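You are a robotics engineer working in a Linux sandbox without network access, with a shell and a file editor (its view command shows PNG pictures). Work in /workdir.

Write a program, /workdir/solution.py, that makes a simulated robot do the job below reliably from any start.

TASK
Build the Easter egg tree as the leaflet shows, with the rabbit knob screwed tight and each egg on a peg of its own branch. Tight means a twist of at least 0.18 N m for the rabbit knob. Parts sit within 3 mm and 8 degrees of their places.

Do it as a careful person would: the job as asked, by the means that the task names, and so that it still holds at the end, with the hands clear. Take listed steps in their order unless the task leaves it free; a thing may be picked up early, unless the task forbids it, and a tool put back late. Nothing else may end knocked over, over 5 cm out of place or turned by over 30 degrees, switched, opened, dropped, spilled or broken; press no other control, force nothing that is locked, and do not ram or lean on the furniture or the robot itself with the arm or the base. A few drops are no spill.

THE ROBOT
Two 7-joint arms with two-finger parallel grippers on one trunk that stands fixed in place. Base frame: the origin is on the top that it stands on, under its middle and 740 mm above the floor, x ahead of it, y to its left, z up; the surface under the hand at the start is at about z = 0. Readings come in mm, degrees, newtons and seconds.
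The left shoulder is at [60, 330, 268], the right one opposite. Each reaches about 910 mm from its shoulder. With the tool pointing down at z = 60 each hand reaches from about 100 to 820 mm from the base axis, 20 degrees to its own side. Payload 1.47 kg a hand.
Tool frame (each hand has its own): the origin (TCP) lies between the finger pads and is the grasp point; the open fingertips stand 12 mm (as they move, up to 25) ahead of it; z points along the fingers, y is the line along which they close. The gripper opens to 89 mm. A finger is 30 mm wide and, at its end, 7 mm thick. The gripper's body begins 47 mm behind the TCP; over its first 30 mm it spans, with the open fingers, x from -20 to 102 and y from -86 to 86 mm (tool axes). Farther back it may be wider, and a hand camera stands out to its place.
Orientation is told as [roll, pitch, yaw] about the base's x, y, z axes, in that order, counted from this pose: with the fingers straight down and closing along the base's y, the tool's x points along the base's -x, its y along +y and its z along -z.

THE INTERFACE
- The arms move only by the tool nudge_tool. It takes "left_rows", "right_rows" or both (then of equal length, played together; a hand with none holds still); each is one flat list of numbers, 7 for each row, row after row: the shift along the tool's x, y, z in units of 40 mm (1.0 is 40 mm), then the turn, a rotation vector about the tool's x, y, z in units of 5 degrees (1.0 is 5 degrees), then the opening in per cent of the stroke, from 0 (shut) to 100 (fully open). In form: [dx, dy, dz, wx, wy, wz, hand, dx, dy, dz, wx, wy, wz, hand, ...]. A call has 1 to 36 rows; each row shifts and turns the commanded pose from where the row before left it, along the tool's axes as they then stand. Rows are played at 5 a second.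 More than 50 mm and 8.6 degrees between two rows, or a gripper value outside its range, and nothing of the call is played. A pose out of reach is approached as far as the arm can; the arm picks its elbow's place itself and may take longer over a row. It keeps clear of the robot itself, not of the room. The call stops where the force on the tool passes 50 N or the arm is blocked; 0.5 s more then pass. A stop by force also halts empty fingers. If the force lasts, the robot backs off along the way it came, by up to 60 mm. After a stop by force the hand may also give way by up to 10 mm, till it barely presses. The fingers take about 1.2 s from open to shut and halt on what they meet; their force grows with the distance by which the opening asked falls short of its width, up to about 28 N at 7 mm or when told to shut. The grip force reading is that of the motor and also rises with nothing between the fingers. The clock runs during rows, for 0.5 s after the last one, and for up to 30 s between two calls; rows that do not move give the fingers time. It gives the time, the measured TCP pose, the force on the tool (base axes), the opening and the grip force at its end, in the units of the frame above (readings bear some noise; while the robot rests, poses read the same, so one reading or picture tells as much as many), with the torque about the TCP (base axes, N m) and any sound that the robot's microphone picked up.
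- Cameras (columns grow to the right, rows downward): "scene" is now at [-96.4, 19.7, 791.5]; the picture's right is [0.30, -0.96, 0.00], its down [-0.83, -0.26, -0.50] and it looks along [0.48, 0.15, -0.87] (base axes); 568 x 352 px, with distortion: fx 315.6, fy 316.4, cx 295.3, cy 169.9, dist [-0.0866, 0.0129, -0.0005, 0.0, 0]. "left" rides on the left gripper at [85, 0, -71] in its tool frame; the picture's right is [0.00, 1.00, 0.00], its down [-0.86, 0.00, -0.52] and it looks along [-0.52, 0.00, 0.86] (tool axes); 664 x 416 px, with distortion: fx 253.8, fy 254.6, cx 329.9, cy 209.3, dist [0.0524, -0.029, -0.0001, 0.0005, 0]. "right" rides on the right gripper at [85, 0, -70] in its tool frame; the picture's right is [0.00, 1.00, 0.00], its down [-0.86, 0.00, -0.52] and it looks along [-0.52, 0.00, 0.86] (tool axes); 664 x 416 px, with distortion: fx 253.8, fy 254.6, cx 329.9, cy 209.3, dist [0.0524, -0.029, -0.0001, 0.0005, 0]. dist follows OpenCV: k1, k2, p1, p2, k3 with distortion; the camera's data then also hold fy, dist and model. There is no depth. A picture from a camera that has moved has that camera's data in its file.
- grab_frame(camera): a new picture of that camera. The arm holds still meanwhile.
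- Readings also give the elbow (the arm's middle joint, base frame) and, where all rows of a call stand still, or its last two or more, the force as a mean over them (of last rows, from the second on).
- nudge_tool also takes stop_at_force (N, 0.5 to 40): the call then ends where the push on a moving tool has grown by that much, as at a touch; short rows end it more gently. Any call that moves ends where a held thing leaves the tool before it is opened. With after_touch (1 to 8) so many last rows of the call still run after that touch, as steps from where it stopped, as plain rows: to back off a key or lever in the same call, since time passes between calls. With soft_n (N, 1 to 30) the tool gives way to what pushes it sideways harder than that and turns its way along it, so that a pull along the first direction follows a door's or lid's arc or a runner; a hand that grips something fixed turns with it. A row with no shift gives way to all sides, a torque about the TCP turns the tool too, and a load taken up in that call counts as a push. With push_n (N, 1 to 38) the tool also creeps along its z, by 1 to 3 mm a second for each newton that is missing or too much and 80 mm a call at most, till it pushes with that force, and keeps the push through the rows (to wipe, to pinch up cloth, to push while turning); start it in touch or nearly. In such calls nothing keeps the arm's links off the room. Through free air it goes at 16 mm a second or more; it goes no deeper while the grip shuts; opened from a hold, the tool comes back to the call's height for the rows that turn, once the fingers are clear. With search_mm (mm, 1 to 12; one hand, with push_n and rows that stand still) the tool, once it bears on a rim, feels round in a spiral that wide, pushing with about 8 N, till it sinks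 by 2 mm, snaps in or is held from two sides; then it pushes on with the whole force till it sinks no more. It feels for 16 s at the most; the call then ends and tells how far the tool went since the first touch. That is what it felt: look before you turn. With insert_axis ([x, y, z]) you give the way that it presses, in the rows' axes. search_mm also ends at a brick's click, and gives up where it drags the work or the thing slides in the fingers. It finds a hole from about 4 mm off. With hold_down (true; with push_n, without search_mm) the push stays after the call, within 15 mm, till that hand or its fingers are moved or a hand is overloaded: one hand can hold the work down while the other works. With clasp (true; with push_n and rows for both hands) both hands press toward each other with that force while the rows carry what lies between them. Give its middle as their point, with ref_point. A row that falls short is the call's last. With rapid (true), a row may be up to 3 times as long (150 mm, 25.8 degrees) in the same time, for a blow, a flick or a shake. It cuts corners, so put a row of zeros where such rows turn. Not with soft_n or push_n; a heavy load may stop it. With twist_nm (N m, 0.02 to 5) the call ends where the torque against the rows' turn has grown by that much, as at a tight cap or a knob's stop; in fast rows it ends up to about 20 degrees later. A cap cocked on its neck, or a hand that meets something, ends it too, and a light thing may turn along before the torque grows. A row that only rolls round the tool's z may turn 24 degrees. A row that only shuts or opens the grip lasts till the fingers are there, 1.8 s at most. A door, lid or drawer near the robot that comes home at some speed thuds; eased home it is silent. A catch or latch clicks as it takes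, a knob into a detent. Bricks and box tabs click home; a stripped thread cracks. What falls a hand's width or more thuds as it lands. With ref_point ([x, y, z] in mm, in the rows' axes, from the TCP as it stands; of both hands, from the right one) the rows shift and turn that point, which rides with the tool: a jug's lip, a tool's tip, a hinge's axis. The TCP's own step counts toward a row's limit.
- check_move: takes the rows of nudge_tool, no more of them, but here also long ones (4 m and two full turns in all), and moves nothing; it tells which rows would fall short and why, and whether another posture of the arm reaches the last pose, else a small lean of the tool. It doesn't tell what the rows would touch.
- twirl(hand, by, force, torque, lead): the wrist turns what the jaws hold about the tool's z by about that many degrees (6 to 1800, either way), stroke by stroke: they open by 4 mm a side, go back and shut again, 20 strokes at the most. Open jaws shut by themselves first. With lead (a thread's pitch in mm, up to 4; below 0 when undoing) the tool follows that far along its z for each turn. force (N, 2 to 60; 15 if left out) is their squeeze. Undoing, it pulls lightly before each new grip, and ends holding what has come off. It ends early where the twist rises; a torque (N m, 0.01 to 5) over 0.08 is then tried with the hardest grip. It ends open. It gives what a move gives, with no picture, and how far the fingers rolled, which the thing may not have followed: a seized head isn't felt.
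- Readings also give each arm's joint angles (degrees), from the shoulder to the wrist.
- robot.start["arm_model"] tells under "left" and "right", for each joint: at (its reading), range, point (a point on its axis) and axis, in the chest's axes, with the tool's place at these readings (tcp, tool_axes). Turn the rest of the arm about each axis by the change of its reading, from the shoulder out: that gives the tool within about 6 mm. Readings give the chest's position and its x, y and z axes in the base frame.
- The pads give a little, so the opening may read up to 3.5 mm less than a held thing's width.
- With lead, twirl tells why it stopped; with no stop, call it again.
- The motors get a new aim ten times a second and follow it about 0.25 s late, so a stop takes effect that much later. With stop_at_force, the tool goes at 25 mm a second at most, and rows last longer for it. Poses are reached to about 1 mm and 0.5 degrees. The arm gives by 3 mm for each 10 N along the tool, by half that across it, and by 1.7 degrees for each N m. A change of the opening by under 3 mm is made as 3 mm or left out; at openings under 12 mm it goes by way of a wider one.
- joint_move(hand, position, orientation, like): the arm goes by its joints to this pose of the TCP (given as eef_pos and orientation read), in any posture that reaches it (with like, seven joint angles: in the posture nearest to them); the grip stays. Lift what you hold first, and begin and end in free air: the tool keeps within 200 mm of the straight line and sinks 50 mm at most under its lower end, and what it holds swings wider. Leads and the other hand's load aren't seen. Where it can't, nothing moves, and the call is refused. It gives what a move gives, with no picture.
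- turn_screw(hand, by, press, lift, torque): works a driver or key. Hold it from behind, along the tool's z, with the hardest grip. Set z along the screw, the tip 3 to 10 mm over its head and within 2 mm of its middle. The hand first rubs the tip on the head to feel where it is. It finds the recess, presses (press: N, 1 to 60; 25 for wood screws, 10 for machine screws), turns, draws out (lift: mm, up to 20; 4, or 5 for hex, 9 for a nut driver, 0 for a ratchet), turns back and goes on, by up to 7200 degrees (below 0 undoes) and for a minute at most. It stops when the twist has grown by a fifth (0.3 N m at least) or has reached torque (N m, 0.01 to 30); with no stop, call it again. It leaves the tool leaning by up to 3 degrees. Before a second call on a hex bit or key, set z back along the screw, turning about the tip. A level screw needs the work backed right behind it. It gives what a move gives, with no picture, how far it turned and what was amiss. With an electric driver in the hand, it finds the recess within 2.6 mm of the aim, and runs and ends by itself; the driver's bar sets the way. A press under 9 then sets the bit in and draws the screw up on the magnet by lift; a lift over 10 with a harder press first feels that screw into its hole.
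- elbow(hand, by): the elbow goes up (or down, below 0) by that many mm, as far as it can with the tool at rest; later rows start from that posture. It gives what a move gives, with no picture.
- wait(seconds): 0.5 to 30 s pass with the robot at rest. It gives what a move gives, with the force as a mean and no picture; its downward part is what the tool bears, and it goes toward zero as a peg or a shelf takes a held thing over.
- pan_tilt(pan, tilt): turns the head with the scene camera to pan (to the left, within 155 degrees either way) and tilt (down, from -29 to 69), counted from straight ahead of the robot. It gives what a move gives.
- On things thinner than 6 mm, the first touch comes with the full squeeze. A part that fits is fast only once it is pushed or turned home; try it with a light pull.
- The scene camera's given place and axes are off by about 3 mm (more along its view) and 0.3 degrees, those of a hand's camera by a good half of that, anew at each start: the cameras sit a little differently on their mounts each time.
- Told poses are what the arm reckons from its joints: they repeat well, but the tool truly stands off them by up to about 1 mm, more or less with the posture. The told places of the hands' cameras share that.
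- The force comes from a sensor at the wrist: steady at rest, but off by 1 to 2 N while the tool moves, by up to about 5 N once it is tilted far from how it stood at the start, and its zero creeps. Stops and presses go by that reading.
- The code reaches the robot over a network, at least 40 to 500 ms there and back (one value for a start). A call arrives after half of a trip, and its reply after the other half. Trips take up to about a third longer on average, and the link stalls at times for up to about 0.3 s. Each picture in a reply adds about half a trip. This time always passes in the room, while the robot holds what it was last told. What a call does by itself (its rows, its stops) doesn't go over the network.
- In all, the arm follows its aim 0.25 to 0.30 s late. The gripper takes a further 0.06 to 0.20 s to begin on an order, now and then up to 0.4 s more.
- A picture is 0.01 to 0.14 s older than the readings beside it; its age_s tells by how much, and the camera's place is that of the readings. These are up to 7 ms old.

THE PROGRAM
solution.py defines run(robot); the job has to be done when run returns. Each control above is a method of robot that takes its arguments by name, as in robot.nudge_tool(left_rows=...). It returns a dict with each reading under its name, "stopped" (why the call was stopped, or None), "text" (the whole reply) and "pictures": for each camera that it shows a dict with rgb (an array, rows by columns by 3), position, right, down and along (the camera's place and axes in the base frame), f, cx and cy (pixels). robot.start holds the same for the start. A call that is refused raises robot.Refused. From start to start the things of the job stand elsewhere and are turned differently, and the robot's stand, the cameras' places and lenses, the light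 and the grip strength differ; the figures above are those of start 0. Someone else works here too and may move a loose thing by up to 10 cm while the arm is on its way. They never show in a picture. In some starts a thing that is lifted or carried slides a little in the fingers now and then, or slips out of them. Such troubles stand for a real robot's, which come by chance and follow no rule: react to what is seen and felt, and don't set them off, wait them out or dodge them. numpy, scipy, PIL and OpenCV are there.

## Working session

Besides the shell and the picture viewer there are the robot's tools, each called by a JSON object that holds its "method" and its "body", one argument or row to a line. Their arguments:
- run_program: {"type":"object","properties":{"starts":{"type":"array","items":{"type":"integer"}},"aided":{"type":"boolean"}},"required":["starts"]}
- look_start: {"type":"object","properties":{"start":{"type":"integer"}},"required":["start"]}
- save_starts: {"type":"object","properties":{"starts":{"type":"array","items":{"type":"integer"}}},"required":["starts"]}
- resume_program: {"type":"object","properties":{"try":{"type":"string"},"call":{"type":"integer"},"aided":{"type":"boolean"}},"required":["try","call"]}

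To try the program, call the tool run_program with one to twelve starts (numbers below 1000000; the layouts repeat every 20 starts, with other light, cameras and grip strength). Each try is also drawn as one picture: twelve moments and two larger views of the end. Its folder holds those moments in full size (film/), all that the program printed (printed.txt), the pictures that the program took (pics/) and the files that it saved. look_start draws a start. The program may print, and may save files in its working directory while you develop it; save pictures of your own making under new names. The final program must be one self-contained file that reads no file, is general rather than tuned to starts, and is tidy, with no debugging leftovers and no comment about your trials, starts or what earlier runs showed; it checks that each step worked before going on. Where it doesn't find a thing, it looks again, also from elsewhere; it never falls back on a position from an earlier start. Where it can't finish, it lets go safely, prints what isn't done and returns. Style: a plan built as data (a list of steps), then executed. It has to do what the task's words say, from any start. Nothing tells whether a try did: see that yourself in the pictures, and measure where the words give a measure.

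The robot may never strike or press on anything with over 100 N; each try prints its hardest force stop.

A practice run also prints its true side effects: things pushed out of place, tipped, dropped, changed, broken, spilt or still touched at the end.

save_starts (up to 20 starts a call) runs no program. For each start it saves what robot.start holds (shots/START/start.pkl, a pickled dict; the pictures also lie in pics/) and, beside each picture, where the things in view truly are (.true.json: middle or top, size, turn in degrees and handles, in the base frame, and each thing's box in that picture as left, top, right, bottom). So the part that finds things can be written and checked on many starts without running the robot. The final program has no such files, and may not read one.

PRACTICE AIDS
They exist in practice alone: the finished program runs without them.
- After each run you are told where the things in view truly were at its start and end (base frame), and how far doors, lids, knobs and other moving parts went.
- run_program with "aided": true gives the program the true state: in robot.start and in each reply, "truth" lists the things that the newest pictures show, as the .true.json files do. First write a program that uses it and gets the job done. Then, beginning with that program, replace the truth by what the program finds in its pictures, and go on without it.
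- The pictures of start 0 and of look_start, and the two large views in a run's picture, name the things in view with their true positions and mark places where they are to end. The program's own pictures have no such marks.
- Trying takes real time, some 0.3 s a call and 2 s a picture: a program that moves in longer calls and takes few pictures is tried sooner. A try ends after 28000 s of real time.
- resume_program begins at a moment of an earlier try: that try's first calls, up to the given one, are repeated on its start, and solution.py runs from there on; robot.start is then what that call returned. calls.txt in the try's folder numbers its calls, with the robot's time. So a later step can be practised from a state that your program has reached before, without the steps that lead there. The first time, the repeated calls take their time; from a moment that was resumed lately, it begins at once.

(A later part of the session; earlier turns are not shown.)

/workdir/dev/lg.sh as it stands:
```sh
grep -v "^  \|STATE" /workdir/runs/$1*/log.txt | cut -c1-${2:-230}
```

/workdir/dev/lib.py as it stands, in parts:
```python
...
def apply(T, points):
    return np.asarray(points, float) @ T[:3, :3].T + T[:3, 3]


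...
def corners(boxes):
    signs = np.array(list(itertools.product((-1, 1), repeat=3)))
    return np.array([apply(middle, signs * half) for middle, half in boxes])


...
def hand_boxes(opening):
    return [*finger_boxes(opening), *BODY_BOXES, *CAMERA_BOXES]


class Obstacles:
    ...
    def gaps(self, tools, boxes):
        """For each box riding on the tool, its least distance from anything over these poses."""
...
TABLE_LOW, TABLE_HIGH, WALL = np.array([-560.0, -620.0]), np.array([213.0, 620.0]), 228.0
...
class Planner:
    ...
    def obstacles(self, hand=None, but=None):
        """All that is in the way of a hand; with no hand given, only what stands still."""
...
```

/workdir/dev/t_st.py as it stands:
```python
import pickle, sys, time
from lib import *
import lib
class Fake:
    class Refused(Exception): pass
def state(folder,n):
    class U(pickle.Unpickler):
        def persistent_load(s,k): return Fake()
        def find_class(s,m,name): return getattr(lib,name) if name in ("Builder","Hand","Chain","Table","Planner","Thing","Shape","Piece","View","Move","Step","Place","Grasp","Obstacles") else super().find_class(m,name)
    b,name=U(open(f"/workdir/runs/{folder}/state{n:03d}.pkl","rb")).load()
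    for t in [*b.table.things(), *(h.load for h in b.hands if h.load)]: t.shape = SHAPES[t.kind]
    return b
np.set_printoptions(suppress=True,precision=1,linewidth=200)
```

{"method": "run_program", "body": {
  "starts": [42,32,33,34,35,36,37,38,39],
  "aided": true
}}

```text
start 42: the program ran to its end; ended at 1104 s after 376 calls; force stops 0; side effects: none; picture: runs/026_start42/film.png
truly, at the start (base frame, mm): egg tree foot middle [329.0, 10.0, 105.0], turned -90.0 degrees; longest branch middle [280.0, 266.0, 13.0], turned -2.0 degrees; wooden bead middle [186.0, 76.0, 17.0], turned -134.0 degrees; pink peg egg middle [410.0, -136.0, 25.0], turned 0.0 degrees; pink peg egg middle [329.0, -325.0, 25.0], turned 124.0 degrees; long branch middle [436.0, 422.0, 13.0], turned -4.0 degrees; wooden bead middle [121.0, -211.0, 17.0], turned 147.0 degrees; blue peg egg middle [445.0, -309.0, 25.0], turned -88.0 degrees; blue peg egg middle [181.0, -316.0, 25.0], turned -95.0 degrees; short branch middle [312.0, 163.0, 13.0], turned 9.0 degrees; wooden bead middle [266.0, -393.0, 17.0], turned 71.0 degrees; yellow peg egg middle [521.0, -259.0, 25.0], turned -37.0 degrees; yellow peg egg middle [220.0, -39.0, 25.0], turned 15.0 degrees; shortest branch middle [212.0, 419.0, 13.0], turned 95.0 degrees; purple peg egg middle [606.0, -315.0, 25.0], turned -154.0 degrees; purple peg egg middle [129.0, -93.0, 25.0], turned -162.0 degrees
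truly, at the end (base frame, mm): egg tree foot middle [327.0, 9.0, 105.0], turned -91.0 degrees; longest branch middle [328.0, 8.0, 52.0], turned 89.0 degrees; wooden bead middle [328.0, 8.0, 71.0], turned -121.0 degrees; pink peg egg middle [330.0, 124.0, 79.0], turned 45.0 degrees; pink peg egg middle [325.0, -107.0, 79.0], turned 23.0 degrees; long branch middle [328.0, 8.0, 100.0], turned -2.0 degrees; wooden bead middle [328.0, 9.0, 119.0], turned 142.0 degrees; blue peg egg middle [234.0, 13.0, 127.0], turned -29.0 degrees; blue peg egg middle [421.0, 5.0, 127.0], turned -125.0 degrees; short branch middle [327.0, 8.0, 148.0], turned -93.0 degrees; wooden bead middle [327.0, 8.0, 167.0], turned 143.0 degrees; yellow peg egg middle [330.0, 78.0, 174.0], turned -9.0 degrees; yellow peg egg middle [324.0, -62.0, 174.0], turned 27.0 degrees; shortest branch middle [327.0, 9.0, 196.0], turned -3.0 degrees; purple peg egg middle [278.0, 12.0, 222.0], turned -92.0 degrees; purple peg egg middle [378.0, 6.0, 222.0], turned -121.0 degrees
Setback in step 'peg pink egg': the pink egg is not where it was seen
20 steps done; t=1104 cpu=60

start 32: the program ran to its end; ended at 1166 s after 380 calls; force stops 0; side effects: none; picture: runs/026_start32/film.png
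truly, at the start (base frame, mm): egg tree foot middle [388.0, -130.0, 105.0], turned -92.0 degrees; longest branch middle [415.0, 127.0, 13.0], turned 0.0 degrees; wooden bead middle [248.0, -268.0, 17.0], turned -85.0 degrees; pink peg egg middle [230.0, -111.0, 25.0], turned -147.0 degrees; pink peg egg middle [395.0, -297.0, 25.0], turned 146.0 degrees; long branch middle [372.0, 333.0, 13.0], turned 112.0 degrees; wooden bead middle [390.0, -497.0, 17.0], turned -6.0 degrees; blue peg egg middle [533.0, -410.0, 25.0], turned 56.0 degrees; blue peg egg middle [178.0, -231.0, 25.0], turned 56.0 degrees; short branch middle [346.0, 61.0, 13.0], turned 2.0 degrees; wooden bead middle [510.0, -581.0, 17.0], turned 90.0 degrees; yellow peg egg middle [495.0, -316.0, 25.0], turned -4.0 degrees; yellow peg egg middle [504.0, -520.0, 25.0], turned 52.0 degrees; shortest branch middle [398.0, 191.0, 13.0], turned -5.0 degrees; purple peg egg middle [499.0, -114.0, 25.0], turned -155.0 degrees; purple peg egg middle [413.0, -571.0, 25.0], turned -139.0 degrees
truly, at the end (base frame, mm): egg tree foot middle [388.0, -129.0, 105.0], turned -92.0 degrees; longest branch middle [387.0, -129.0, 52.0], turned -93.0 degrees; wooden bead middle [388.0, -129.0, 119.0], turned -58.0 degrees; pink peg egg middle [381.0, -244.0, 79.0], turned 162.0 degrees; pink peg egg middle [393.0, -15.0, 79.0], turned -81.0 degrees; long branch middle [388.0, -130.0, 100.0], turned 177.0 degrees; wooden bead middle [387.0, -129.0, 71.0], turned 64.0 degrees; blue peg egg middle [481.0, -134.0, 127.0], turned 71.0 degrees; blue peg egg middle [294.0, -125.0, 127.0], turned -82.0 degrees; short branch middle [387.0, -129.0, 148.0], turned 86.0 degrees; wooden bead middle [388.0, -130.0, 167.0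], turned -154.0 degrees; yellow peg egg middle [391.0, -59.0, 175.0], turned 10.0 degrees; yellow peg egg middle [383.0, -199.0, 175.0], turned 100.0 degrees; shortest branch middle [388.0, -129.0, 196.0], turned -4.0 degrees; purple peg egg middle [338.0, -125.0, 222.0], turned -155.0 degrees; purple peg egg middle [438.0, -133.0, 222.0], turned -83.0 degrees
Setback in step 'thread bead': the bead is not where it was seen
Setback in step 'screw on rabbit knob': the rabbit knob slipped out of the right hand
Setback in step 'screw on rabbit knob': the rabbit knob is not where it was seen
20 steps done; t=1165 cpu=48

start 33: the program ran to its end; ended at 986 s after 339 calls; force stops 0; side effects: none; picture: runs/026_start33/film.png
truly, at the start (base frame, mm): egg tree foot middle [339.0, -15.0, 105.0], turned -102.0 degrees; longest branch middle [433.0, 275.0, 13.0], turned -180.0 degrees; wooden bead middle [364.0, -268.0, 17.0], turned -108.0 degrees; pink peg egg middle [319.0, -456.0, 25.0], turned -101.0 degrees; pink peg egg middle [355.0, -204.0, 25.0], turned 91.0 degrees; long branch middle [520.0, 483.0, 13.0], turned 144.0 degrees; wooden bead middle [455.0, -303.0, 17.0], turned -105.0 degrees; blue peg egg middle [458.0, -442.0, 25.0], turned 48.0 degrees; blue peg egg middle [472.0, -67.0, 25.0], turned 10.0 degrees; short branch middle [284.0, 204.0, 13.0], turned 163.0 degrees; wooden bead middle [646.0, -306.0, 17.0], turned 91.0 degrees; yellow peg egg middle [205.0, -235.0, 25.0], turned 163.0 degrees; yellow peg egg middle [354.0, -352.0, 25.0], turned 4.0 degrees; shortest branch middle [450.0, 207.0, 13.0], turned -1.0 degrees; purple peg egg middle [440.0, -208.0, 25.0], turned 164.0 degrees; rabbit knob middle [68.0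, -196.0, 15.0], turned 15.0 degrees
truly, at the end (base frame, mm): egg tree foot middle [338.0, -18.0, 105.0], turned -102.0 degrees; longest branch middle [338.0, -17.0, 52.0], turned 78.0 degrees; wooden bead middle [339.0, -18.0, 119.0], turned -49.0 degrees; pink peg egg middle [315.0, -130.0, 79.0], turned -144.0 degrees; pink peg egg middle [362.0, 95.0, 79.0], turned 138.0 degrees; long branch middle [338.0, -18.0, 100.0], turned 167.0 degrees; wooden bead middle [338.0, -18.0, 71.0], turned -46.0 degrees; blue peg egg middle [429.0, -39.0, 127.0], turned 97.0 degrees; blue peg egg middle [245.0, 3.0, 127.0], turned -123.0 degrees; short branch middle [338.0, -17.0, 148.0], turned 77.0 degrees; wooden bead middle [337.0, -18.0, 167.0], turned 137.0 degrees; yellow peg egg middle [354.0, 51.0, 175.0], turned -171.0 degrees; yellow peg egg middle [321.0, -85.0, 175.0], turned 51.0 degrees; shortest branch middle [338.0, -17.0, 196.0], turned -15.0 degrees; purple peg egg middle [387.0, -30.0, 222.0], turned 90.0 degrees; purple peg egg middle [289.0, -5.0, 222.0], turned -162.0 degrees
Setback in step 'screw on rabbit knob': there is no clear way for the left hand
20 steps done; t=986 cpu=39

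start 34: the program ran to its end; ended at 984 s after 342 calls; force stops 0; side effects: none; picture: runs/026_start34/film.png
truly, at the start (base frame, mm): egg tree foot middle [324.0, 116.0, 105.0], turned -13.0 degrees; longest branch middle [345.0, 331.0, 13.0], turned -9.0 degrees; wooden bead middle [332.0, -14.0, 17.0], turned -100.0 degrees; pink peg egg middle [429.0, -68.0, 25.0], turned -134.0 degrees; pink peg egg middle [225.0, -358.0, 25.0], turned -84.0 degrees; long branch middle [179.0, 456.0, 13.0], turned 12.0 degrees; wooden bead middle [480.0, -237.0, 17.0], turned -30.0 degrees; blue peg egg middle [302.0, -373.0, 25.0], turned 49.0 degrees; blue peg egg middle [567.0, -222.0, 25.0], turned 58.0 degrees; short branch middle [241.0, 258.0, 13.0], turned 177.0 degrees; wooden bead middle [262.0, -155.0, 17.0], turned -22.0 degrees; yellow peg egg middle [180.0, -38.0, 25.0], turned -132.0 degrees; yellow peg egg middle [296.0, -299.0, 25.0], turned 131.0 degrees; shortest branch middle [328.0, 627.0, 13.0], turned 88.0 degrees; purple peg egg middle [386.0, -215.0, 25.0], turned 141.0 degrees; purple peg egg middle [190.0, -170.0, 25.0], turned 89.0 degrees
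truly, at the end (base frame, mm): egg tree foot middle [325.0, 116.0, 105.0], turned -13.0 degrees; longest branch middle [325.0, 115.0, 52.0], turned -13.0 degrees; wooden bead middle [326.0, 116.0, 71.0], turned -99.0 degrees; pink peg egg middle [213.0, 142.0, 79.0], turned -101.0 degrees; pink peg egg middle [437.0, 88.0, 79.0], turned -157.0 degrees; long branch middle [325.0, 116.0, 100.0], turned -104.0 degrees; wooden bead middle [325.0, 115.0, 119.0], turned 31.0 degrees; blue peg egg middle [347.0, 208.0, 127.0], turned -9.0 degrees; blue peg egg middle [303.0, 24.0, 127.0], turned 87.0 degrees; short branch middle [325.0, 116.0, 148.0], turned 166.0 degrees; wooden bead middle [325.0, 115.0, 167.0], turned -7.0 degrees; yellow peg egg middle [257.0, 132.0, 174.0], turned -99.0 degrees; yellow peg egg middle [392.0, 98.0, 175.0], turned 163.0 degrees; shortest branch middle [325.0, 116.0, 196.0], turned 74.0 degrees; purple peg egg middle [339.0, 164.0, 222.0], turned 171.0 degrees; purple peg egg middle [311.0, 68.0, 222.0], turned 120.0 degrees

20 steps done; t=983 cpu=45

start 35: the program ran to its end; ended at 1080 s after 388 calls; force stops 0; side effects: none; picture: runs/026_start35/film.png
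truly, at the start (base frame, mm): egg tree foot middle [305.0, 89.0, 105.0], turned -9.0 degrees; longest branch middle [423.0, 312.0, 13.0], turned -2.0 degrees; wooden bead middle [168.0, -221.0, 17.0], turned -10.0 degrees; pink peg egg middle [475.0, -39.0, 25.0], turned 152.0 degrees; pink peg egg middle [446.0, -149.0, 25.0], turned -92.0 degrees; long branch middle [198.0, 512.0, 13.0], turned -171.0 degrees; wooden bead middle [458.0, 63.0, 17.0], turned 125.0 degrees; blue peg egg middle [232.0, -135.0, 25.0], turned 4.0 degrees; blue peg egg middle [521.0, -302.0, 25.0], turned 40.0 degrees; short branch middle [367.0, 228.0, 13.0], turned -180.0 degrees; wooden bead middle [315.0, -134.0, 17.0], turned -82.0 degrees; yellow peg egg middle [325.0, -50.0, 25.0], turned -71.0 degrees; yellow peg egg middle [579.0, -233.0, 25.0], turned 36.0 degrees; shortest branch middle [420.0, 370.0, 13.0], turned 5.0 degrees; purple peg egg middle [374.0, -339.0, 25.0], turned 164.0 degrees; purple peg egg middle [357.0, -408.0, 25.0], turned -121.0 degrees
truly, at the end (base frame, mm): egg tree foot middle [304.0, 90.0, 105.0], turned -9.0 degrees; longest branch middle [305.0, 91.0, 52.0], turned -9.0 degrees; wooden bead middle [304.0, 90.0, 167.0], turned -20.0 degrees; pink peg egg middle [191.0, 109.0, 79.0], turned -157.0 degrees; pink peg egg middle [418.0, 72.0, 79.0], turned -72.0 degrees; long branch middle [304.0, 90.0, 100.0], turned -99.0 degrees; wooden bead middle [304.0, 91.0, 71.0], turned 147.0 degrees; blue peg egg middle [320.0, 183.0, 127.0], turned 53.0 degrees; blue peg egg middle [289.0, -2.0, 127.0], turned 90.0 degrees; short branch middle [304.0, 91.0, 148.0], turned 171.0 degrees; wooden bead middle [304.0, 91.0, 119.0], turned -108.0 degrees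; yellow peg egg middle [373.0, 79.0, 175.0], turned -51.0 degrees; yellow peg egg middle [235.0, 102.0, 175.0], turned 99.0 degrees; shortest branch middle [304.0, 90.0, 196.0], turned -101.0 degrees; purple peg egg middle [295.0, 42.0, 222.0], turned -130.0 degrees; purple peg egg middle [314.0, 139.0, 222.0], turned -42.0 degrees
Setback in step 'thread long branch': the hand touched something beside the long branch
20 steps done; t=1080 cpu=44

start 36: the program ran to its end; ended at 967 s after 366 calls; force stops 0; side effects: none; picture: runs/026_start36/film.png
truly, at the start (base frame, mm): egg tree foot middle [383.0, -145.0, 105.0], turned -92.0 degrees; longest branch middle [298.0, 144.0, 13.0], turned 0.0 degrees; wooden bead middle [341.0, -286.0, 17.0], turned -174.0 degrees; pink peg egg middle [230.0, -177.0, 25.0], turned 115.0 degrees; pink peg egg middle [256.0, -350.0, 25.0], turned 28.0 degrees; long branch middle [551.0, 261.0, 13.0], turned 15.0 degrees; wooden bead middle [200.0, -462.0, 17.0], turned -134.0 degrees; blue peg egg middle [331.0, -468.0, 25.0], turned -53.0 degrees; blue peg egg middle [403.0, -396.0, 25.0], turned 72.0 degrees; short branch middle [380.0, 70.0, 13.0], turned 9.0 degrees; wooden bead middle [493.0, -360.0, 17.0], turned 119.0 degrees; yellow peg egg middle [468.0, -293.0, 25.0], turned 55.0 degrees; yellow peg egg middle [467.0, -581.0, 25.0], turned 42.0 degrees; shortest branch middle [430.0, -2.0, 13.0], turned -13.0 degrees; purple peg egg middle [392.0, -551.0, 25.0], turned 46.0 degrees; purple peg egg middle [588.0, -529.0, 25.0], turned 29.0 degrees
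truly, at the end (base frame, mm): egg tree foot middle [382.0, -145.0, 105.0], turned -92.0 degrees; longest branch middle [381.0, -146.0, 52.0], turned -93.0 degrees; wooden bead middle [383.0, -145.0, 167.0], turned -133.0 degrees; pink peg egg middle [386.0, -31.0, 79.0], turned -65.0 degrees; pink peg egg middle [376.0, -261.0, 79.0], turned -138.0 degrees; long branch middle [382.0, -145.0, 100.0], turned -3.0 degrees; wooden bead middle [383.0, -145.0, 119.0], turned -75.0 degrees; blue peg egg middle [476.0, -149.0, 127.0], turned -13.0 degrees; blue peg egg middle [288.0, -139.0, 127.0], turned 179.0 degrees; short branch middle [381.0, -145.0, 148.0], turned -94.0 degrees; wooden bead middle [382.0, -144.0, 71.0], turned 162.0 degrees; yellow peg egg middle [385.0, -75.0, 175.0], turned 100.0 degrees; yellow peg egg middle [377.0, -214.0, 175.0], turned 99.0 degrees; shortest branch middle [382.0, -145.0, 196.0], turned -4.0 degrees; purple peg egg middle [332.0, -142.0, 223.0], turned 103.0 degrees; purple peg egg middle [432.0, -148.0, 223.0], turned 70.0 degrees

20 steps done; t=967 cpu=39

start 37: the program ran to its end; ended at 985 s after 382 calls; force stops 0; side effects: none; picture: runs/026_start37/film.png
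truly, at the start (base frame, mm): egg tree foot middle [416.0, 85.0, 105.0], turned -66.0 degrees; longest branch middle [490.0, 329.0, 13.0], turned 178.0 degrees; wooden bead middle [503.0, -311.0, 17.0], turned 124.0 degrees; pink peg egg middle [269.0, -61.0, 25.0], turned -166.0 degrees; pink peg egg middle [433.0, -282.0, 25.0], turned 105.0 degrees; long branch middle [274.0, 477.0, 13.0], turned -165.0 degrees; wooden bead middle [259.0, -166.0, 17.0], turned -21.0 degrees; blue peg egg middle [430.0, -128.0, 25.0], turned 102.0 degrees; blue peg egg middle [420.0, -205.0, 25.0], turned -6.0 degrees; short branch middle [193.0, 226.0, 13.0], turned -68.0 degrees; wooden bead middle [133.0, -237.0, 17.0], turned 76.0 degrees; yellow peg egg middle [483.0, -210.0, 25.0], turned 162.0 degrees; yellow peg egg middle [578.0, -254.0, 25.0], turned -128.0 degrees; shortest branch middle [489.0, 470.0, 13.0], turned 89.0 degrees; purple peg egg middle [494.0, -141.0, 25.0], turned 71.0 degrees; purple peg egg middle [313.0, -383.0, 25.0], turned -180.0 degrees
truly, at the end (base frame, mm): egg tree foot middle [416.0, 83.0, 105.0], turned -67.0 degrees; longest branch middle [416.0, 83.0, 52.0], turned -67.0 degrees; wooden bead middle [416.0, 83.0, 119.0], turned 176.0 degrees; pink peg egg middle [371.0, 189.0, 79.0], turned -112.0 degrees; pink peg egg middle [461.0, -23.0, 79.0], turned 128.0 degrees; long branch middle [416.0, 82.0, 100.0], turned -158.0 degrees; wooden bead middle [416.0, 83.0, 71.0], turned 25.0 degrees; blue peg egg middle [328.0, 47.0, 127.0], turned 110.0 degrees; blue peg egg middle [503.0, 119.0, 127.0], turned 16.0 degrees; short branch middle [416.0, 82.0, 148.0], turned -68.0 degrees; wooden bead middle [416.0, 83.0, 167.0], turned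 130.0 degrees; yellow peg egg middle [390.0, 147.0, 175.0], turned -174.0 degrees; yellow peg egg middle [443.0, 18.0, 175.0], turned -90.0 degrees; shortest branch middle [416.0, 83.0, 196.0], turned 22.0 degrees; purple peg egg middle [369.0, 64.0, 222.0], turned 54.0 degrees; purple peg egg middle [462.0, 102.0, 222.0], turned -128.0 degrees
Setback in step 'thread longest branch': the longest branch is not where it was seen
Setback in step 'thread bead': the left hand did not arrive: stopped in row 19 (left hand): the arm was blocked (arm near the robot's body); the commanded pose is now the measured one
20 steps done; t=985 cpu=40

start 38: the program ran to its end; ended at 1222 s after 440 calls; force stops 0; side effects: none; picture: runs/026_start38/film.png
truly, at the start (base frame, mm): egg tree foot middle [408.0, -123.0, 105.0], turned -89.0 degrees; longest branch middle [318.0, 100.0, 13.0], turned -178.0 degrees; wooden bead middle [298.0, -182.0, 17.0], turned 116.0 degrees; pink peg egg middle [338.0, -441.0, 25.0], turned -171.0 degrees; pink peg egg middle [453.0, -535.0, 25.0], turned -77.0 degrees; long branch middle [378.0, 201.0, 13.0], turned -20.0 degrees; wooden bead middle [414.0, -618.0, 17.0], turned 176.0 degrees; blue peg egg middle [217.0, -370.0, 25.0], turned 33.0 degrees; blue peg egg middle [360.0, -275.0, 25.0], turned -76.0 degrees; short branch middle [359.0, 35.0, 13.0], turned -8.0 degrees; wooden bead middle [254.0, -114.0, 17.0], turned -119.0 degrees; yellow peg egg middle [278.0, -280.0, 25.0], turned 118.0 degrees; yellow peg egg middle [343.0, -358.0, 25.0], turned 179.0 degrees; shortest branch middle [432.0, 314.0, 13.0], turned 170.0 degrees; purple peg egg middle [179.0, -196.0, 25.0], turned -92.0 degrees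; purple peg egg middle [261.0, -543.0, 25.0], turned -67.0 degrees
truly, at the end (base frame, mm): egg tree foot middle [407.0, -122.0, 105.0], turned -90.0 degrees; longest branch middle [406.0, -121.0, 52.0], turned 90.0 degrees; wooden bead middle [406.0, -121.0, 167.0], turned 145.0 degrees; pink peg egg middle [406.0, -7.0, 79.0], turned -80.0 degrees; pink peg egg middle [406.0, -236.0, 79.0], turned -30.0 degrees; long branch middle [407.0, -122.0, 100.0], turned 0.0 degrees; wooden bead middle [406.0, -121.0, 119.0], turned -109.0 degrees; blue peg egg middle [501.0, -122.0, 127.0], turned 2.0 degrees; blue peg egg middle [313.0, -122.0, 127.0], turned -76.0 degrees; short branch middle [407.0, -122.0, 148.0], turned -91.0 degrees; wooden bead middle [407.0, -121.0, 71.0], turned -142.0 degrees; yellow peg egg middle [408.0, -52.0, 175.0], turned 133.0 degrees; yellow peg egg middle [406.0, -192.0, 175.0], turned -151.0 degrees; shortest branch middle [406.0, -121.0, 196.0], turned 178.0 degrees; purple peg egg middle [357.0, -119.0, 223.0], turned -62.0 degrees; purple peg egg middle [456.0, -123.0, 223.0], turned 6.0 degrees
Setback in step 'screw on rabbit knob': the fingers did not close on the rabbit knob
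Setback in step 'peg blue egg': the blue egg does not go down to its place
20 steps done; t=1222 cpu=45

start 39: the program ran to its end; ended at 1000 s after 387 calls; force stops 2, the hardest at 50 N; side effects: none; picture: runs/026_start39/film.png
truly, at the start (base frame, mm): egg tree foot middle [379.0, 60.0, 105.0], turned -90.0 degrees; longest branch middle [414.0, 521.0, 13.0], turned 1.0 degrees; wooden bead middle [493.0, -188.0, 17.0], turned 135.0 degrees; pink peg egg middle [216.0, -228.0, 25.0], turned 21.0 degrees; pink peg egg middle [306.0, -236.0, 25.0], turned -39.0 degrees; long branch middle [388.0, 427.0, 13.0], turned -161.0 degrees; wooden bead middle [208.0, 163.0, 17.0], turned -126.0 degrees; blue peg egg middle [210.0, -129.0, 25.0], turned 138.0 degrees; blue peg egg middle [672.0, -202.0, 25.0], turned 13.0 degrees; short branch middle [382.0, 214.0, 13.0], turned -162.0 degrees; wooden bead middle [339.0, -318.0, 17.0], turned -73.0 degrees; yellow peg egg middle [488.0, 111.0, 25.0], turned -36.0 degrees; yellow peg egg middle [455.0, -289.0, 25.0], turned 59.0 degrees; shortest branch middle [315.0, 303.0, 13.0], turned 162.0 degrees; purple peg egg middle [299.0, -99.0, 25.0], turned -1.0 degrees; purple peg egg middle [603.0, -244.0, 25.0], turned -2.0 degrees
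truly, at the end (base frame, mm): egg tree foot middle [379.0, 60.0, 105.0], turned -90.0 degrees; longest branch middle [380.0, 60.0, 52.0], turned -90.0 degrees; pink peg egg middle [380.0, -55.0, 79.0], turned -38.0 degrees; pink peg egg middle [380.0, 176.0, 79.0], turned 0.0 degrees; long branch middle [380.0, 60.0, 100.0], turned 180.0 degrees; wooden bead middle [380.0, 60.0, 71.0], turned -111.0 degrees; blue peg egg middle [286.0, 62.0, 127.0], turned 150.0 degrees; blue peg egg middle [474.0, 60.0, 127.0], turned 178.0 degrees; short branch middle [379.0, 60.0, 148.0], turned -91.0 degrees; wooden bead middle [379.0, 60.0, 167.0], turned -33.0 degrees; yellow peg egg middle [378.0, -10.0, 175.0], turned -172.0 degrees; yellow peg egg middle [380.0, 130.0, 175.0], turned 105.0 degrees; shortest branch middle [380.0, 60.0, 196.0], turned 179.0 degrees; purple peg egg middle [330.0, 61.0, 222.0], turned 13.0 degrees; purple peg egg middle [430.0, 59.0, 222.0], turned 42.0 degrees; rabbit knob middle [379.0, 60.0, 227.0], turned 84.0 degrees
Setback in step 'peg blue egg': the right hand did not arrive: stopped in row 14 (right hand): the force on the tool passed its limit at 50 N (the readings are from after the stop); the commanded pose
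Setback in step 'peg blue egg': the right hand did not arrive: stopped in row 15 (right hand): the force on the tool passed its limit at 50 N (the readings are from after the stop); the commanded pose
20 steps done; t=1000 cpu=46
```

```bash
cd /workdir/dev; L=../runs/026_start39/log.txt; n=$(grep -n Setback $L | head -1 | cut -d: -f1); sed -n "$((n-12)),$((n+48))p" $L | grep -v "lag \[\|^\* " | cut -c1-250
```

```text
  #269 picture left
 C #269 blue egg s=0.95 n=77 k=1 colour 1.00 contrast 1.00 share 1.00 dz -0.2
Done: peg blue egg
 STATE 269 peg
 PICK #269 t=755 blue egg [ 670. -202.   22.] right c=4.5 off=3 lean=10 roll=-102>-74 J3=0 aside=60 to [476.  58. 138.]
  #270 t=759 nudge l n=13  p=[283.7, 60.1, 360.9] o=[0.1, -0.1, 14.5] F=[0.3, 0.4, -0.2] M=[-0.05, 0.03, -0.01] w=52.8 q=[47, -24, 3, 119, 1, 86, -116] 
  #271 t=762 joint l n=0  p=[274.7, 702.7, 390.2] o=[0.0, -0.1, -119.9] F=[0.3, 0.5, 0.1] M=[-0.05, 0.03, -0.01] w=52.8 q=[-58, -8, -2, 99, 0, 89, 0] 
  #272 t=766 joint r n=0  p=[589.0, -222.2, 359.9] o=[-0.2, 0.0, 90.1] F=[-0.1, -0.4, 0.4] M=[0.07, -0.03, 0.0] w=46.8 q=[8, 13, 4, 79, -1, 88, 102] 
  #273 t=770 nudge r n=16  p=[663.7, -206.9, 125.5] o=[-0.1, -9.3, 90.0] F=[-0.4, -0.2, 0.6] M=[0.03, -0.06, 0.0] w=88.8 q=[8, 33, 1, 90, 10, 57, 93] stops so far: 1, the hardest at 50 N | stopped in row 14 (right hand): the force on the tool passed 
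Setback in step 'peg blue egg': the right hand did not arrive: stopped in row 14 (right hand): the force on the tool passed its limit at 50 N (the readings are from after the stop); the commanded pose is now the measured one
 STATE 273 recover
  #274 t=772 nudge r n=3  p=[663.8, -206.0, 155.6] o=[0.0, -9.3, 90.0] F=[-0.4, -0.2, 0.3] M=[0.03, -0.07, -0.01] w=88.8 q=[8, 31, 1, 87, 10, 61, 94] stops so far: 1, the hardest at 50 N
  #275 t=773 nudge r n=3  p=[663.9, -205.7, 186.1] o=[-0.1, -9.2, 90.0] F=[-1.4, -0.3, 0.4] M=[0.04, -0.15, -0.01] w=88.8 q=[8, 29, 0, 85, 10, 65, 94] stops so far: 1, the hardest at 50 N
  #276 t=774 nudge r n=3  p=[664.1, -205.6, 215.8] o=[-0.1, -9.2, 90.0] F=[-1.8, -0.5, 0.4] M=[0.05, -0.17, -0.03] w=88.8 q=[8, 28, 0, 82, 10, 69, 95] stops so far: 1, the hardest at 50 N
  #277 t=775 nudge r n=3  p=[664.0, -205.5, 246.4] o=[-0.2, -9.2, 90.0] F=[-2.0, -0.3, 0.6] M=[0.03, -0.22, -0.03] w=88.8 q=[8, 28, 0, 78, 10, 74, 96] stops so far: 1, the hardest at 50 N
  #278 t=777 nudge r n=3  p=[663.9, -206.5, 276.1] o=[-0.1, -9.2, 90.0] F=[-0.7, -0.5, 0.2] M=[0.08, -0.09, -0.02] w=88.8 q=[8, 28, 0, 73, 9, 78, 96] stops so far: 1, the hardest at 50 N
  #279 t=778 nudge r n=3  p=[664.0, -205.6, 306.2] o=[-0.2, -9.2, 90.0] F=[-1.7, -0.3, 0.7] M=[0.05, -0.18, -0.01] w=88.8 q=[8, 28, 0, 67, 9, 84, 97] stops so far: 1, the hardest at 50 N
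  #280 t=779 nudge r n=3  p=[664.1, -205.5, 335.5] o=[-0.2, -9.3, 90.0] F=[-2.9, -0.5, -1.3] M=[0.08, -0.1, -0.04] w=88.1 q=[8, 30, 0, 60, 9, 89, 98] stops so far: 1, the hardest at 50 N
  #281 t=780 nudge r n=3  p=[664.3, -206.5, 368.1] o=[-0.5, -9.3, 90.0] F=[-3.4, -0.7, 1.3] M=[0.1, -0.37, -0.05] w=88.8 q=[8, 33, 0, 49, 9, 96, 99] stops so far: 1, the hardest at 50 N
  #282 picture right
 C #282 blue egg none colour 0.00 contrast -0.00 share 0.57 dz 0.0
   seen blue egg 672.5 -203.2; yellow egg 488.0 111.8; purple egg 603.5 -245.4; purple egg 299.0 -98.8; yellow egg 456.1 -288.7
  #283 t=784 joint r n=0  p=[274.9, -702.2, 390.3] o=[-0.1, 0.1, 119.7] F=[-0.3, -0.3, 0.3] M=[0.06, -0.05, 0.0] w=88.8 q=[-58, -8, -1, 99, 0, 89, 0] stops so far: 1, the hardest at 50 N
  #284 t=785 pan_t r n=0 {'pan': 0, 'tilt': 62} p=[275.4, -702.2, 390.2] o=[-0.1, 0.0, 119.7] F=[-0.2, -0.3, 0.4] M=[0.05, -0.04, 0.01] w=88.8 q=[-58, -8, -1, 99, 0, 89, 0] stops so far: 1, the hardest at 50 N
  #285 picture scene
   seen blue egg 672.5 -203.2; yellow egg 456.1 -288.7; purple egg 299.0 -98.8; purple egg 603.5 -245.4
 STATE 285 peg
 PICK #285 t=785 blue egg [ 673. -203.   22.] right c=7.3 off=3 lean=10 roll=-101>-44 J3=0 aside=60 to [476.  59. 138.]
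  #286 t=790 joint r n=0  p=[589.5, -222.9, 360.1] o=[0.0, -0.1, 90.1] F=[-0.4, -0.2, 0.4] M=[0.04, -0.06, 0.0] w=88.8 q=[11, 13, 1, 78, 0, 88, 101] stops so far: 1, the hardest at 50 N
  #287 t=793 nudge r n=17  p=[663.3, -207.6, 136.6] o=[-0.1, -8.6, 89.9] F=[-0.4, -0.2, 0.8] M=[0.02, -0.07, -0.01] w=88.8 q=[7, 32, 2, 89, 9, 58, 94] stops so far: 2, the hardest at 50 N | stopped in row 15 (right hand): the force on the tool passed
Setback in step 'peg blue egg': the right hand did not arrive: stopped in row 15 (right hand): the force on the tool passed its limit at 50 N (the readings are from after the stop); the commanded pose is now the measured one
 STATE 287 recover
  #288 t=794 nudge r n=3  p=[663.3, -207.7, 166.6] o=[0.0, -8.5, 89.9] F=[-0.5, -0.2, 0.3] M=[0.03, -0.08, 0.0] w=88.8 q=[8, 30, 1, 86, 9, 62, 95] stops so far: 2, the hardest at 50 N
  #289 t=795 nudge r n=3  p=[663.6, -207.6, 196.1] o=[0.1, -8.5, 89.9] F=[-1.6, -0.3, -0.8] M=[0.06, -0.08, -0.02] w=88.3 q=[8, 29, 1, 83, 9, 67, 96] stops so far: 2, the hardest at 50 N
```

View /workdir/runs/026_start39/film.png

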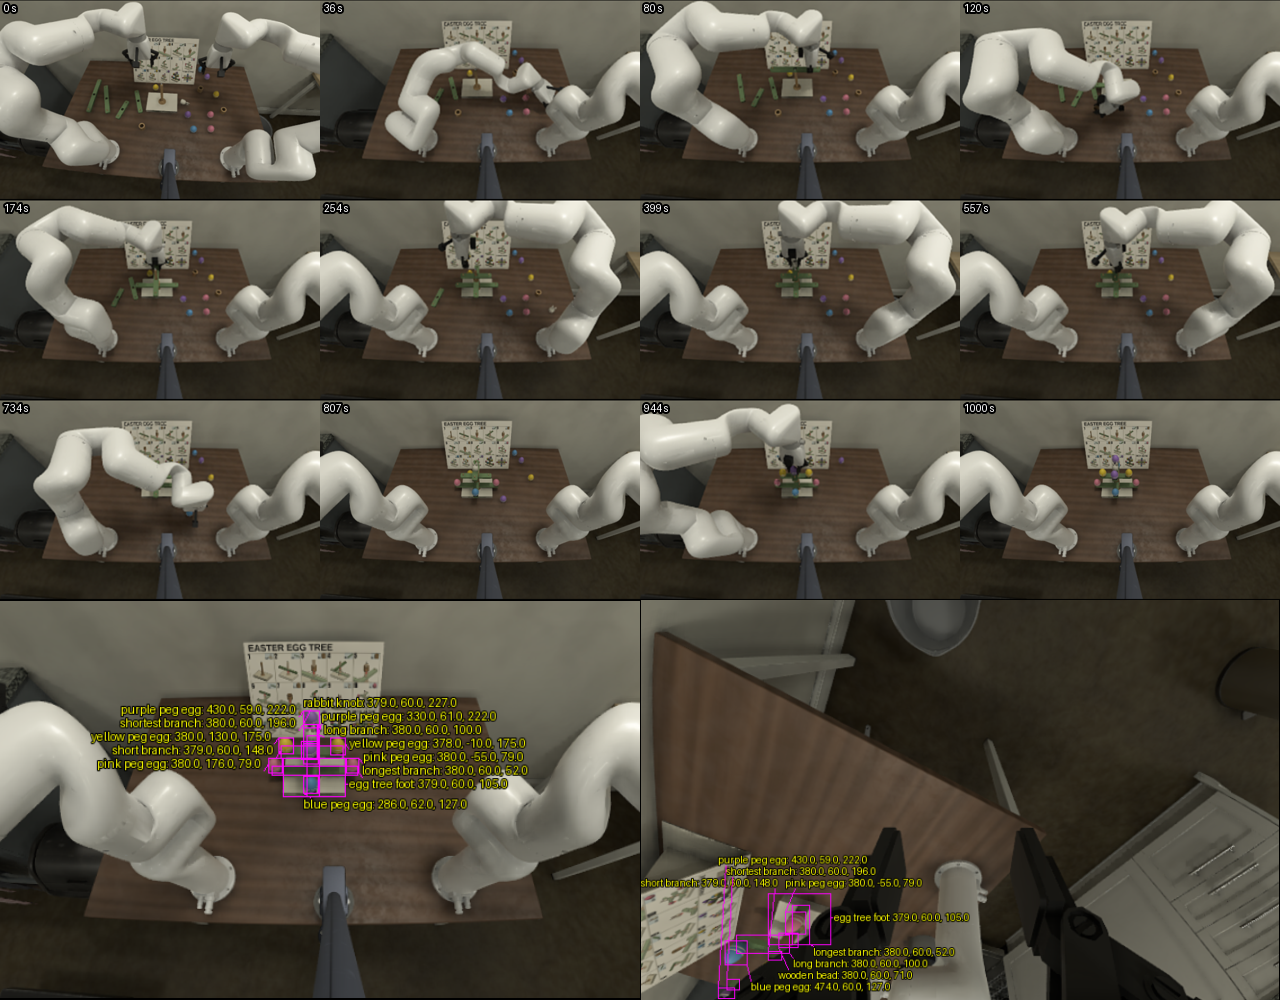

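```bash
cd /workdir/dev; cat > /tmp/t.py <<'E'
from t_st import *
b=state('026_start39',273);h=b.move.hand;print(b.table.leaflet, 'wall',b.table.leaflet[0]+WALL)
ob=b.planner.obstacles(h)
for w in (53,88.8): print(w,ob.gaps([h.tool],hand_boxes(w)), apply(h.tool,corners(hand_boxes(w)).reshape(-1,3))[:,0].max())
E
PYTHONPATH=.:$PYTHONPATH python3 /tmp/t.py; L=../runs/026_start39/log.txt; n=$(grep -n Setback $L | tail -1 | cut -d: -f1); sed -n "$((n+20)),$((n+48))p" $L | grep -v "lag \[\|^\* " | cut -c1-200
```

```text
[535.  55.   0.] wall 763.0
53 [29.5 29.5 30.  30.  30.  30.  22.9 30.  30.  30.  25.   4.4 30.  30. ] 740.1465574228912
88.8 [30.  30.  30.  30.  30.  30.  12.4 30.  30.  30.  25.   4.4 30.  30. ] 750.625813281042
  #294 t=801 nudge r n=3  p=[664.0, -207.5, 345.0] o=[0.1, -8.6, 89.9] F=[-3.7, -0.3, -2.1] M=[0.08, -0.22, -0.03] w=87.6 q=[8, 31, 1, 56, 8, 92, 99] stops so far: 2, the hardest at 50 N
  #295 t=803 nudge r n=3  p=[663.9, -207.6, 374.4] o=[0.2, -8.6, 89.9] F=[-8.2, -0.5, -3.3] M=[0.07, -0.29, -0.07] w=87.1 q=[7, 36, 1, 44, 8, 100, 100] stops so far: 2, the hardest at 50 N
  #296 picture right
 C #296 blue egg none colour 0.00 contrast -0.00 share 0.57 dz 0.0
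   seen blue egg 672.5 -203.0; yellow egg 488.0 111.8; purple egg 603.3 -245.1; purple egg 299.0 -98.8; yellow egg 456.1 -288.7
  #297 t=806 joint r n=0  p=[274.9, -701.8, 389.9] o=[0.0, -0.1, 120.0] F=[-0.3, -0.3, 0.3] M=[0.05, -0.05, 0.0] w=88.8 q=[-58, -8, -2, 99, 0, 89, 0] stops so far: 2, the hardest at 50 N
  #298 t=807 pan_t r n=0 {'pan': 0, 'tilt': 62} p=[275.4, -701.8, 389.8] o=[0.0, -0.1, 120.0] F=[-0.3, -0.2, 0.1] M=[0.03, -0.05, 0.0] w=88.8 q=[-58, -8, -2, 99, 0, 89, 0] stops so far: 2, the hardest
  #299 picture scene
   seen blue egg 672.5 -203.0; yellow egg 456.1 -288.7; purple egg 299.0 -98.8; purple egg 603.3 -245.1
 STATE 299 peg
 PICK #299 t=807 blue egg [ 672. -203.   22.] right c=5.0 off=5 lean=20 roll=-131>1 J3=0 aside=60 to [477.  63. 137.]
  #300 t=812 joint r n=0  p=[590.2, -223.8, 359.8] o=[0.0, 0.1, 60.0] F=[-0.4, -0.3, 0.2] M=[0.06, -0.08, 0.01] w=88.8 q=[9, 14, 3, 78, -1, 88, 132] stops so far: 2, the hardest at 50 N
  #301 t=816 nudge r n=16  p=[669.2, -207.3, 108.7] o=[0.1, -20.1, 60.0] F=[-0.5, -0.3, 0.4] M=[0.04, -0.08, -0.01] w=88.8 q=[2, 29, 7, 102, 21, 38, 112] stops so far: 2, the hardest at 50 N
  #302 picture right
   seen blue egg 671.7 -201.8; purple egg 602.4 -243.3
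  #303 t=818 nudge r n=4  p=[668.2, -205.6, 88.6] o=[0.1, -20.1, 60.0] F=[-0.3, -0.3, 0.2] M=[0.05, -0.05, 0.0] w=52.8 q=[2, 31, 7, 103, 22, 36, 111] stops so far: 2, the hardest at 50 N
  #304 t=821 nudge r n=12 {'stop_at_force': 5} p=[669.3, -206.7, 35.2] o=[0.1, -20.1, 60.0] F=[-0.4, -0.3, 0.4] M=[0.03, -0.06, 0.0] w=52.8 q=[2, 37, 8, 103, 23, 30, 108] stops so far: 2, the hardest 
```

```bash
cd /workdir/dev; sh lg.sh 026_start38 170 | awk '/PICK.*knob/{f=1} f' | grep -v "^Done" | sed -n '1,14p;/blue egg/,+0p' | head -40; sh lg.sh 026_start38 170 | grep -B32 -A16 "does not go down"
```

```text
 PICK #146 t=373 rabbit knob [ 441. -381.   16.] right c=4.7 off=19 lean=90 roll=-72>-62 J3=-0 aside=60 to [268.  65.  35.]
 L #157 load s=0.86 n=69 k=1 moved [-0.6 -0.   0.1 -0.   1.  -0. ] err None None
 PICK #161 t=415 rabbit knob [280.  65.  16.] right c=4.7 off=-18 lean=-55 roll=117>116 J3=0 aside=60 to [298. 165.  30.]
 L #172 load s=0.73 n=50 k=245 moved [-0.1  0.1  0.4 -0.   0.2 -0. ] err None None
 PICK #176 t=453 rabbit knob [280. 165.  14.] right c=2.5 off=0 lean=-0 roll=-21>-32 J3=-0 aside=60 to [ 407. -120.  228.]
Setback in step 'screw on rabbit knob': the fingers did not close on the rabbit knob
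 C #188 rabbit knob none colour 0.00 contrast 0.00 share 0.00 dz 0.0
 PICK #193 t=491 rabbit knob [358. 215.  14.] right c=3.5 off=0 lean=-0 roll=134>133 J3=-0 aside=60 to [ 407. -120.  228.]
 R #203 foot s=0.93 n=76 k=1 moved [ 0.5 -1.4] 1.1 err [ 1.1 -0.9] 0.7
 R #203 shortest branch s=0.81 n=131 k=1 moved [-0.5  0.5] -0.7 err [ 0.6 -0.3] 0.0
 L #203 load s=0.84 n=53 k=1 moved [ 0.5  0.   0.3 -0.1 -0.5 -0. ] err None None
 D #206 home [-0.8  0.4  5.7] [-1.6 -0.9]
* #209 fingers rolled: 140.0 | strokes: 2
* #211 fingers rolled: 140.0 | strokes: 2
 PICK #279 t=847 blue egg [ 360. -276.   22.] left c=2.3 off=3 lean=10 roll=-101>-104 J3=-0 aside=60 to [ 310. -123.  138.]
 C #296 blue egg s=0.95 n=82 k=1 colour 1.00 contrast 1.00 share 1.00 dz 0.6
 PICK #296 t=890 blue egg [ 216. -370.   22.] left c=3.5 off=-3 lean=-12 roll=-58>-105 J3=0 aside=135 to [ 504. -120.  138.]
Setback in step 'peg blue egg': the blue egg does not go down to its place
 PICK #353 t=1012 blue egg [430. 140.  22.] right c=3.3 off=0 lean=-0 roll=-22>-25 J3=-0 aside=60 to [ 502. -124.  138.]
 C #368 blue egg s=0.95 n=73 k=1 colour 1.00 contrast 1.00 share 1.00 dz 1.7
 C #440 blue egg none colour 1.00 contrast 1.00 share 1.00 dz 0.0
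 C #440 blue egg none colour 1.00 contrast 1.00 share 0.44 dz 0.0
 R #273 foot s=0.94 n=87 k=1 moved [-0.4 -0.9] 0.1 err [ 0.8 -0.2] 0.2
 R #273 longest branch s=0.78 n=58 k=8 moved [0.1 0.2] -0.5 err [ 0.8 -1. ] -0.2
 L #273 load s=0.93 n=94 k=1 moved [-0.2 -0.  -0.2  0.  -0.2 -0. ] err [0.4 0.2 0.9] tilt 0 vs 0.6
 D #276 home [-0.6  0.2  1.8] free
 C #279 pink egg s=0.99 n=80 k=1 colour 1.00 contrast 1.00 share 1.00 dz 0.9
Done: peg pink egg
 PICK #279 t=847 blue egg [ 360. -276.   22.] left c=2.3 off=3 lean=10 roll=-101>-104 J3=-0 aside=60 to [ 310. -123.  138.]
 R #290 foot s=0.99 n=96 k=1 moved [-1.4  0.2] -0.1 err [-0.5 -0. ] 0.1
 R #290 long branch s=0.83 n=58 k=2 moved [1.5 0.5] -0.1 err [-0.   0.5] -0.0
 L #290 load s=0.92 n=93 k=1 moved [-1.  -0.1 -1.2 -0.  -0.4  0. ] err [-0.2  0.2  0.8] tilt 0 vs 0.5
 D #293 home [-0.2  0.4  0.4] free
 C #296 blue egg s=0.95 n=82 k=1 colour 1.00 contrast 1.00 share 1.00 dz 0.6
Done: peg blue egg
 PICK #296 t=890 blue egg [ 216. -370.   22.] left c=3.5 off=-3 lean=-12 roll=-58>-105 J3=0 aside=135 to [ 504. -120.  138.]
 R #307 foot s=0.98 n=50 k=1 moved [1.1 0.4] -0.0 err [0.6 0.4] 0.1
 R #307 long branch s=0.85 n=55 k=1 moved [-0.2 -2.3] -0.2 err [ 0.9 -1.4] -0.2
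 L #307 load s=0.94 n=67 k=1 moved [ 0.8  0.2 -0.8  0.1  0.   0. ] err [0.7 0.2 1. ] tilt 1 vs 0.4
 D #310 CATCH [-0.1  0.2 11.4] [0. 0.]
 D #312 CATCH [-2.8  0.  11.5] [0.1 0. ]
 D #314 CATCH [ 1.  -0.8  9.8] [-0.2 -0.3]
 D #316 CATCH [ 0.2 -1.6  8.6] [ 0.2 -0.5]
 D #318 CATCH [ 0.   2.4 11.6] [-0.1 -0. ]
 D #320 CATCH [-2.4  0.  11.6] [-0.1  0.3]
 R #323 foot s=0.98 n=49 k=1 moved [ 0.4 -0.5] -0.1 err [-0.  -0.2] 0.0
 R #323 long branch s=0.88 n=49 k=1 moved [-0.7  0.2] 0.1 err [ 0.6 -1.7] -0.2
 L #323 load s=0.94 n=70 k=1 moved [-0. -0. -0.  0. -0.  0.] err [ 0.3 -0.2  1.3] tilt 0 vs 0.2
 D #326 CATCH [ 2.2  0.3 11.7] [-0.1 -0.2]
 D #328 CATCH [-0.9 -0.6 10.2] [ 0.1 -1. ]
 D #330 CATCH [-0.2 -1.7  7.9] [ 0.1 -0.1]
 D #332 CATCH [-1.7  1.1 11.6] [-0.1 -0.2]
 D #334 CATCH [ 0.2 -0.2  9.8] [ 0.  -0.7]
 D #336 CATCH [ 0.1 -1.3  8.3] [ 0.1 -0.1]
Setback in step 'peg blue egg': the blue egg does not go down to its place
 L #344 load s=0.94 n=75 k=1 moved [ 0.1 -0.  -0.1  0.   0.   0. ] err [0.6 0.7 0.9] tilt 0 vs 0.2
 PICK #353 t=1012 blue egg [430. 140.  22.] right c=3.3 off=0 lean=-0 roll=-22>-25 J3=-0 aside=60 to [ 502. -124.  138.]
 R #362 foot s=0.95 n=79 k=1 moved [0.2 0.8] -0.1 err [0.2 0.6] -0.1
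 R #362 long branch s=0.92 n=49 k=1 moved [-0.1  0.7] 0.5 err [ 0.7 -0.2] 0.2
 L #362 load s=0.90 n=91 k=1 moved [ 0.1 -0.3 -0.6 -0.1 -0.5  0. ] err [ 1.2 -0.1  0.6] tilt 0 vs 0.7
 D #365 home [-0.   0.3  0.4] free
 C #368 blue egg s=0.95 n=73 k=1 colour 1.00 contrast 1.00 share 1.00 dz 1.7
Done: peg blue egg
 PICK #368 t=1049 yellow egg [ 279. -280.   22.] left c=0.8 off=0 lean=-0 roll=-5>-12 J3=0 aside=60 to [407. -51. 186.]
 R #379 foot s=1.00 n=30 k=1 moved [-0.4 -0.2] 0.1 err [-0.2  0.5] -0.0
 R #379 short branch s=0.98 n=105 k=1 moved [-0.5 -0.6] -1.0 err [-0.7 -0.1] 0.0
 L #379 load s=0.90 n=91 k=1 moved [-0.  -0.  -0.2  0.1 -0.3 -0. ] err [-0.  -0.1  0. ] tilt 0 vs 0.6
 D #382 home [-0.2  0.1 -0.1] free
 C #385 yellow egg s=1.00 n=73 k=1 colour 1.00 contrast 1.00 share 1.00 dz 1.2
Done: peg yellow egg
 PICK #385 t=1090 yellow egg [ 344. -358.   22.] right c=2.7 off=0 lean=-0 roll=36>37 J3=-0 aside=60 to [ 405. -192.  186.]
```

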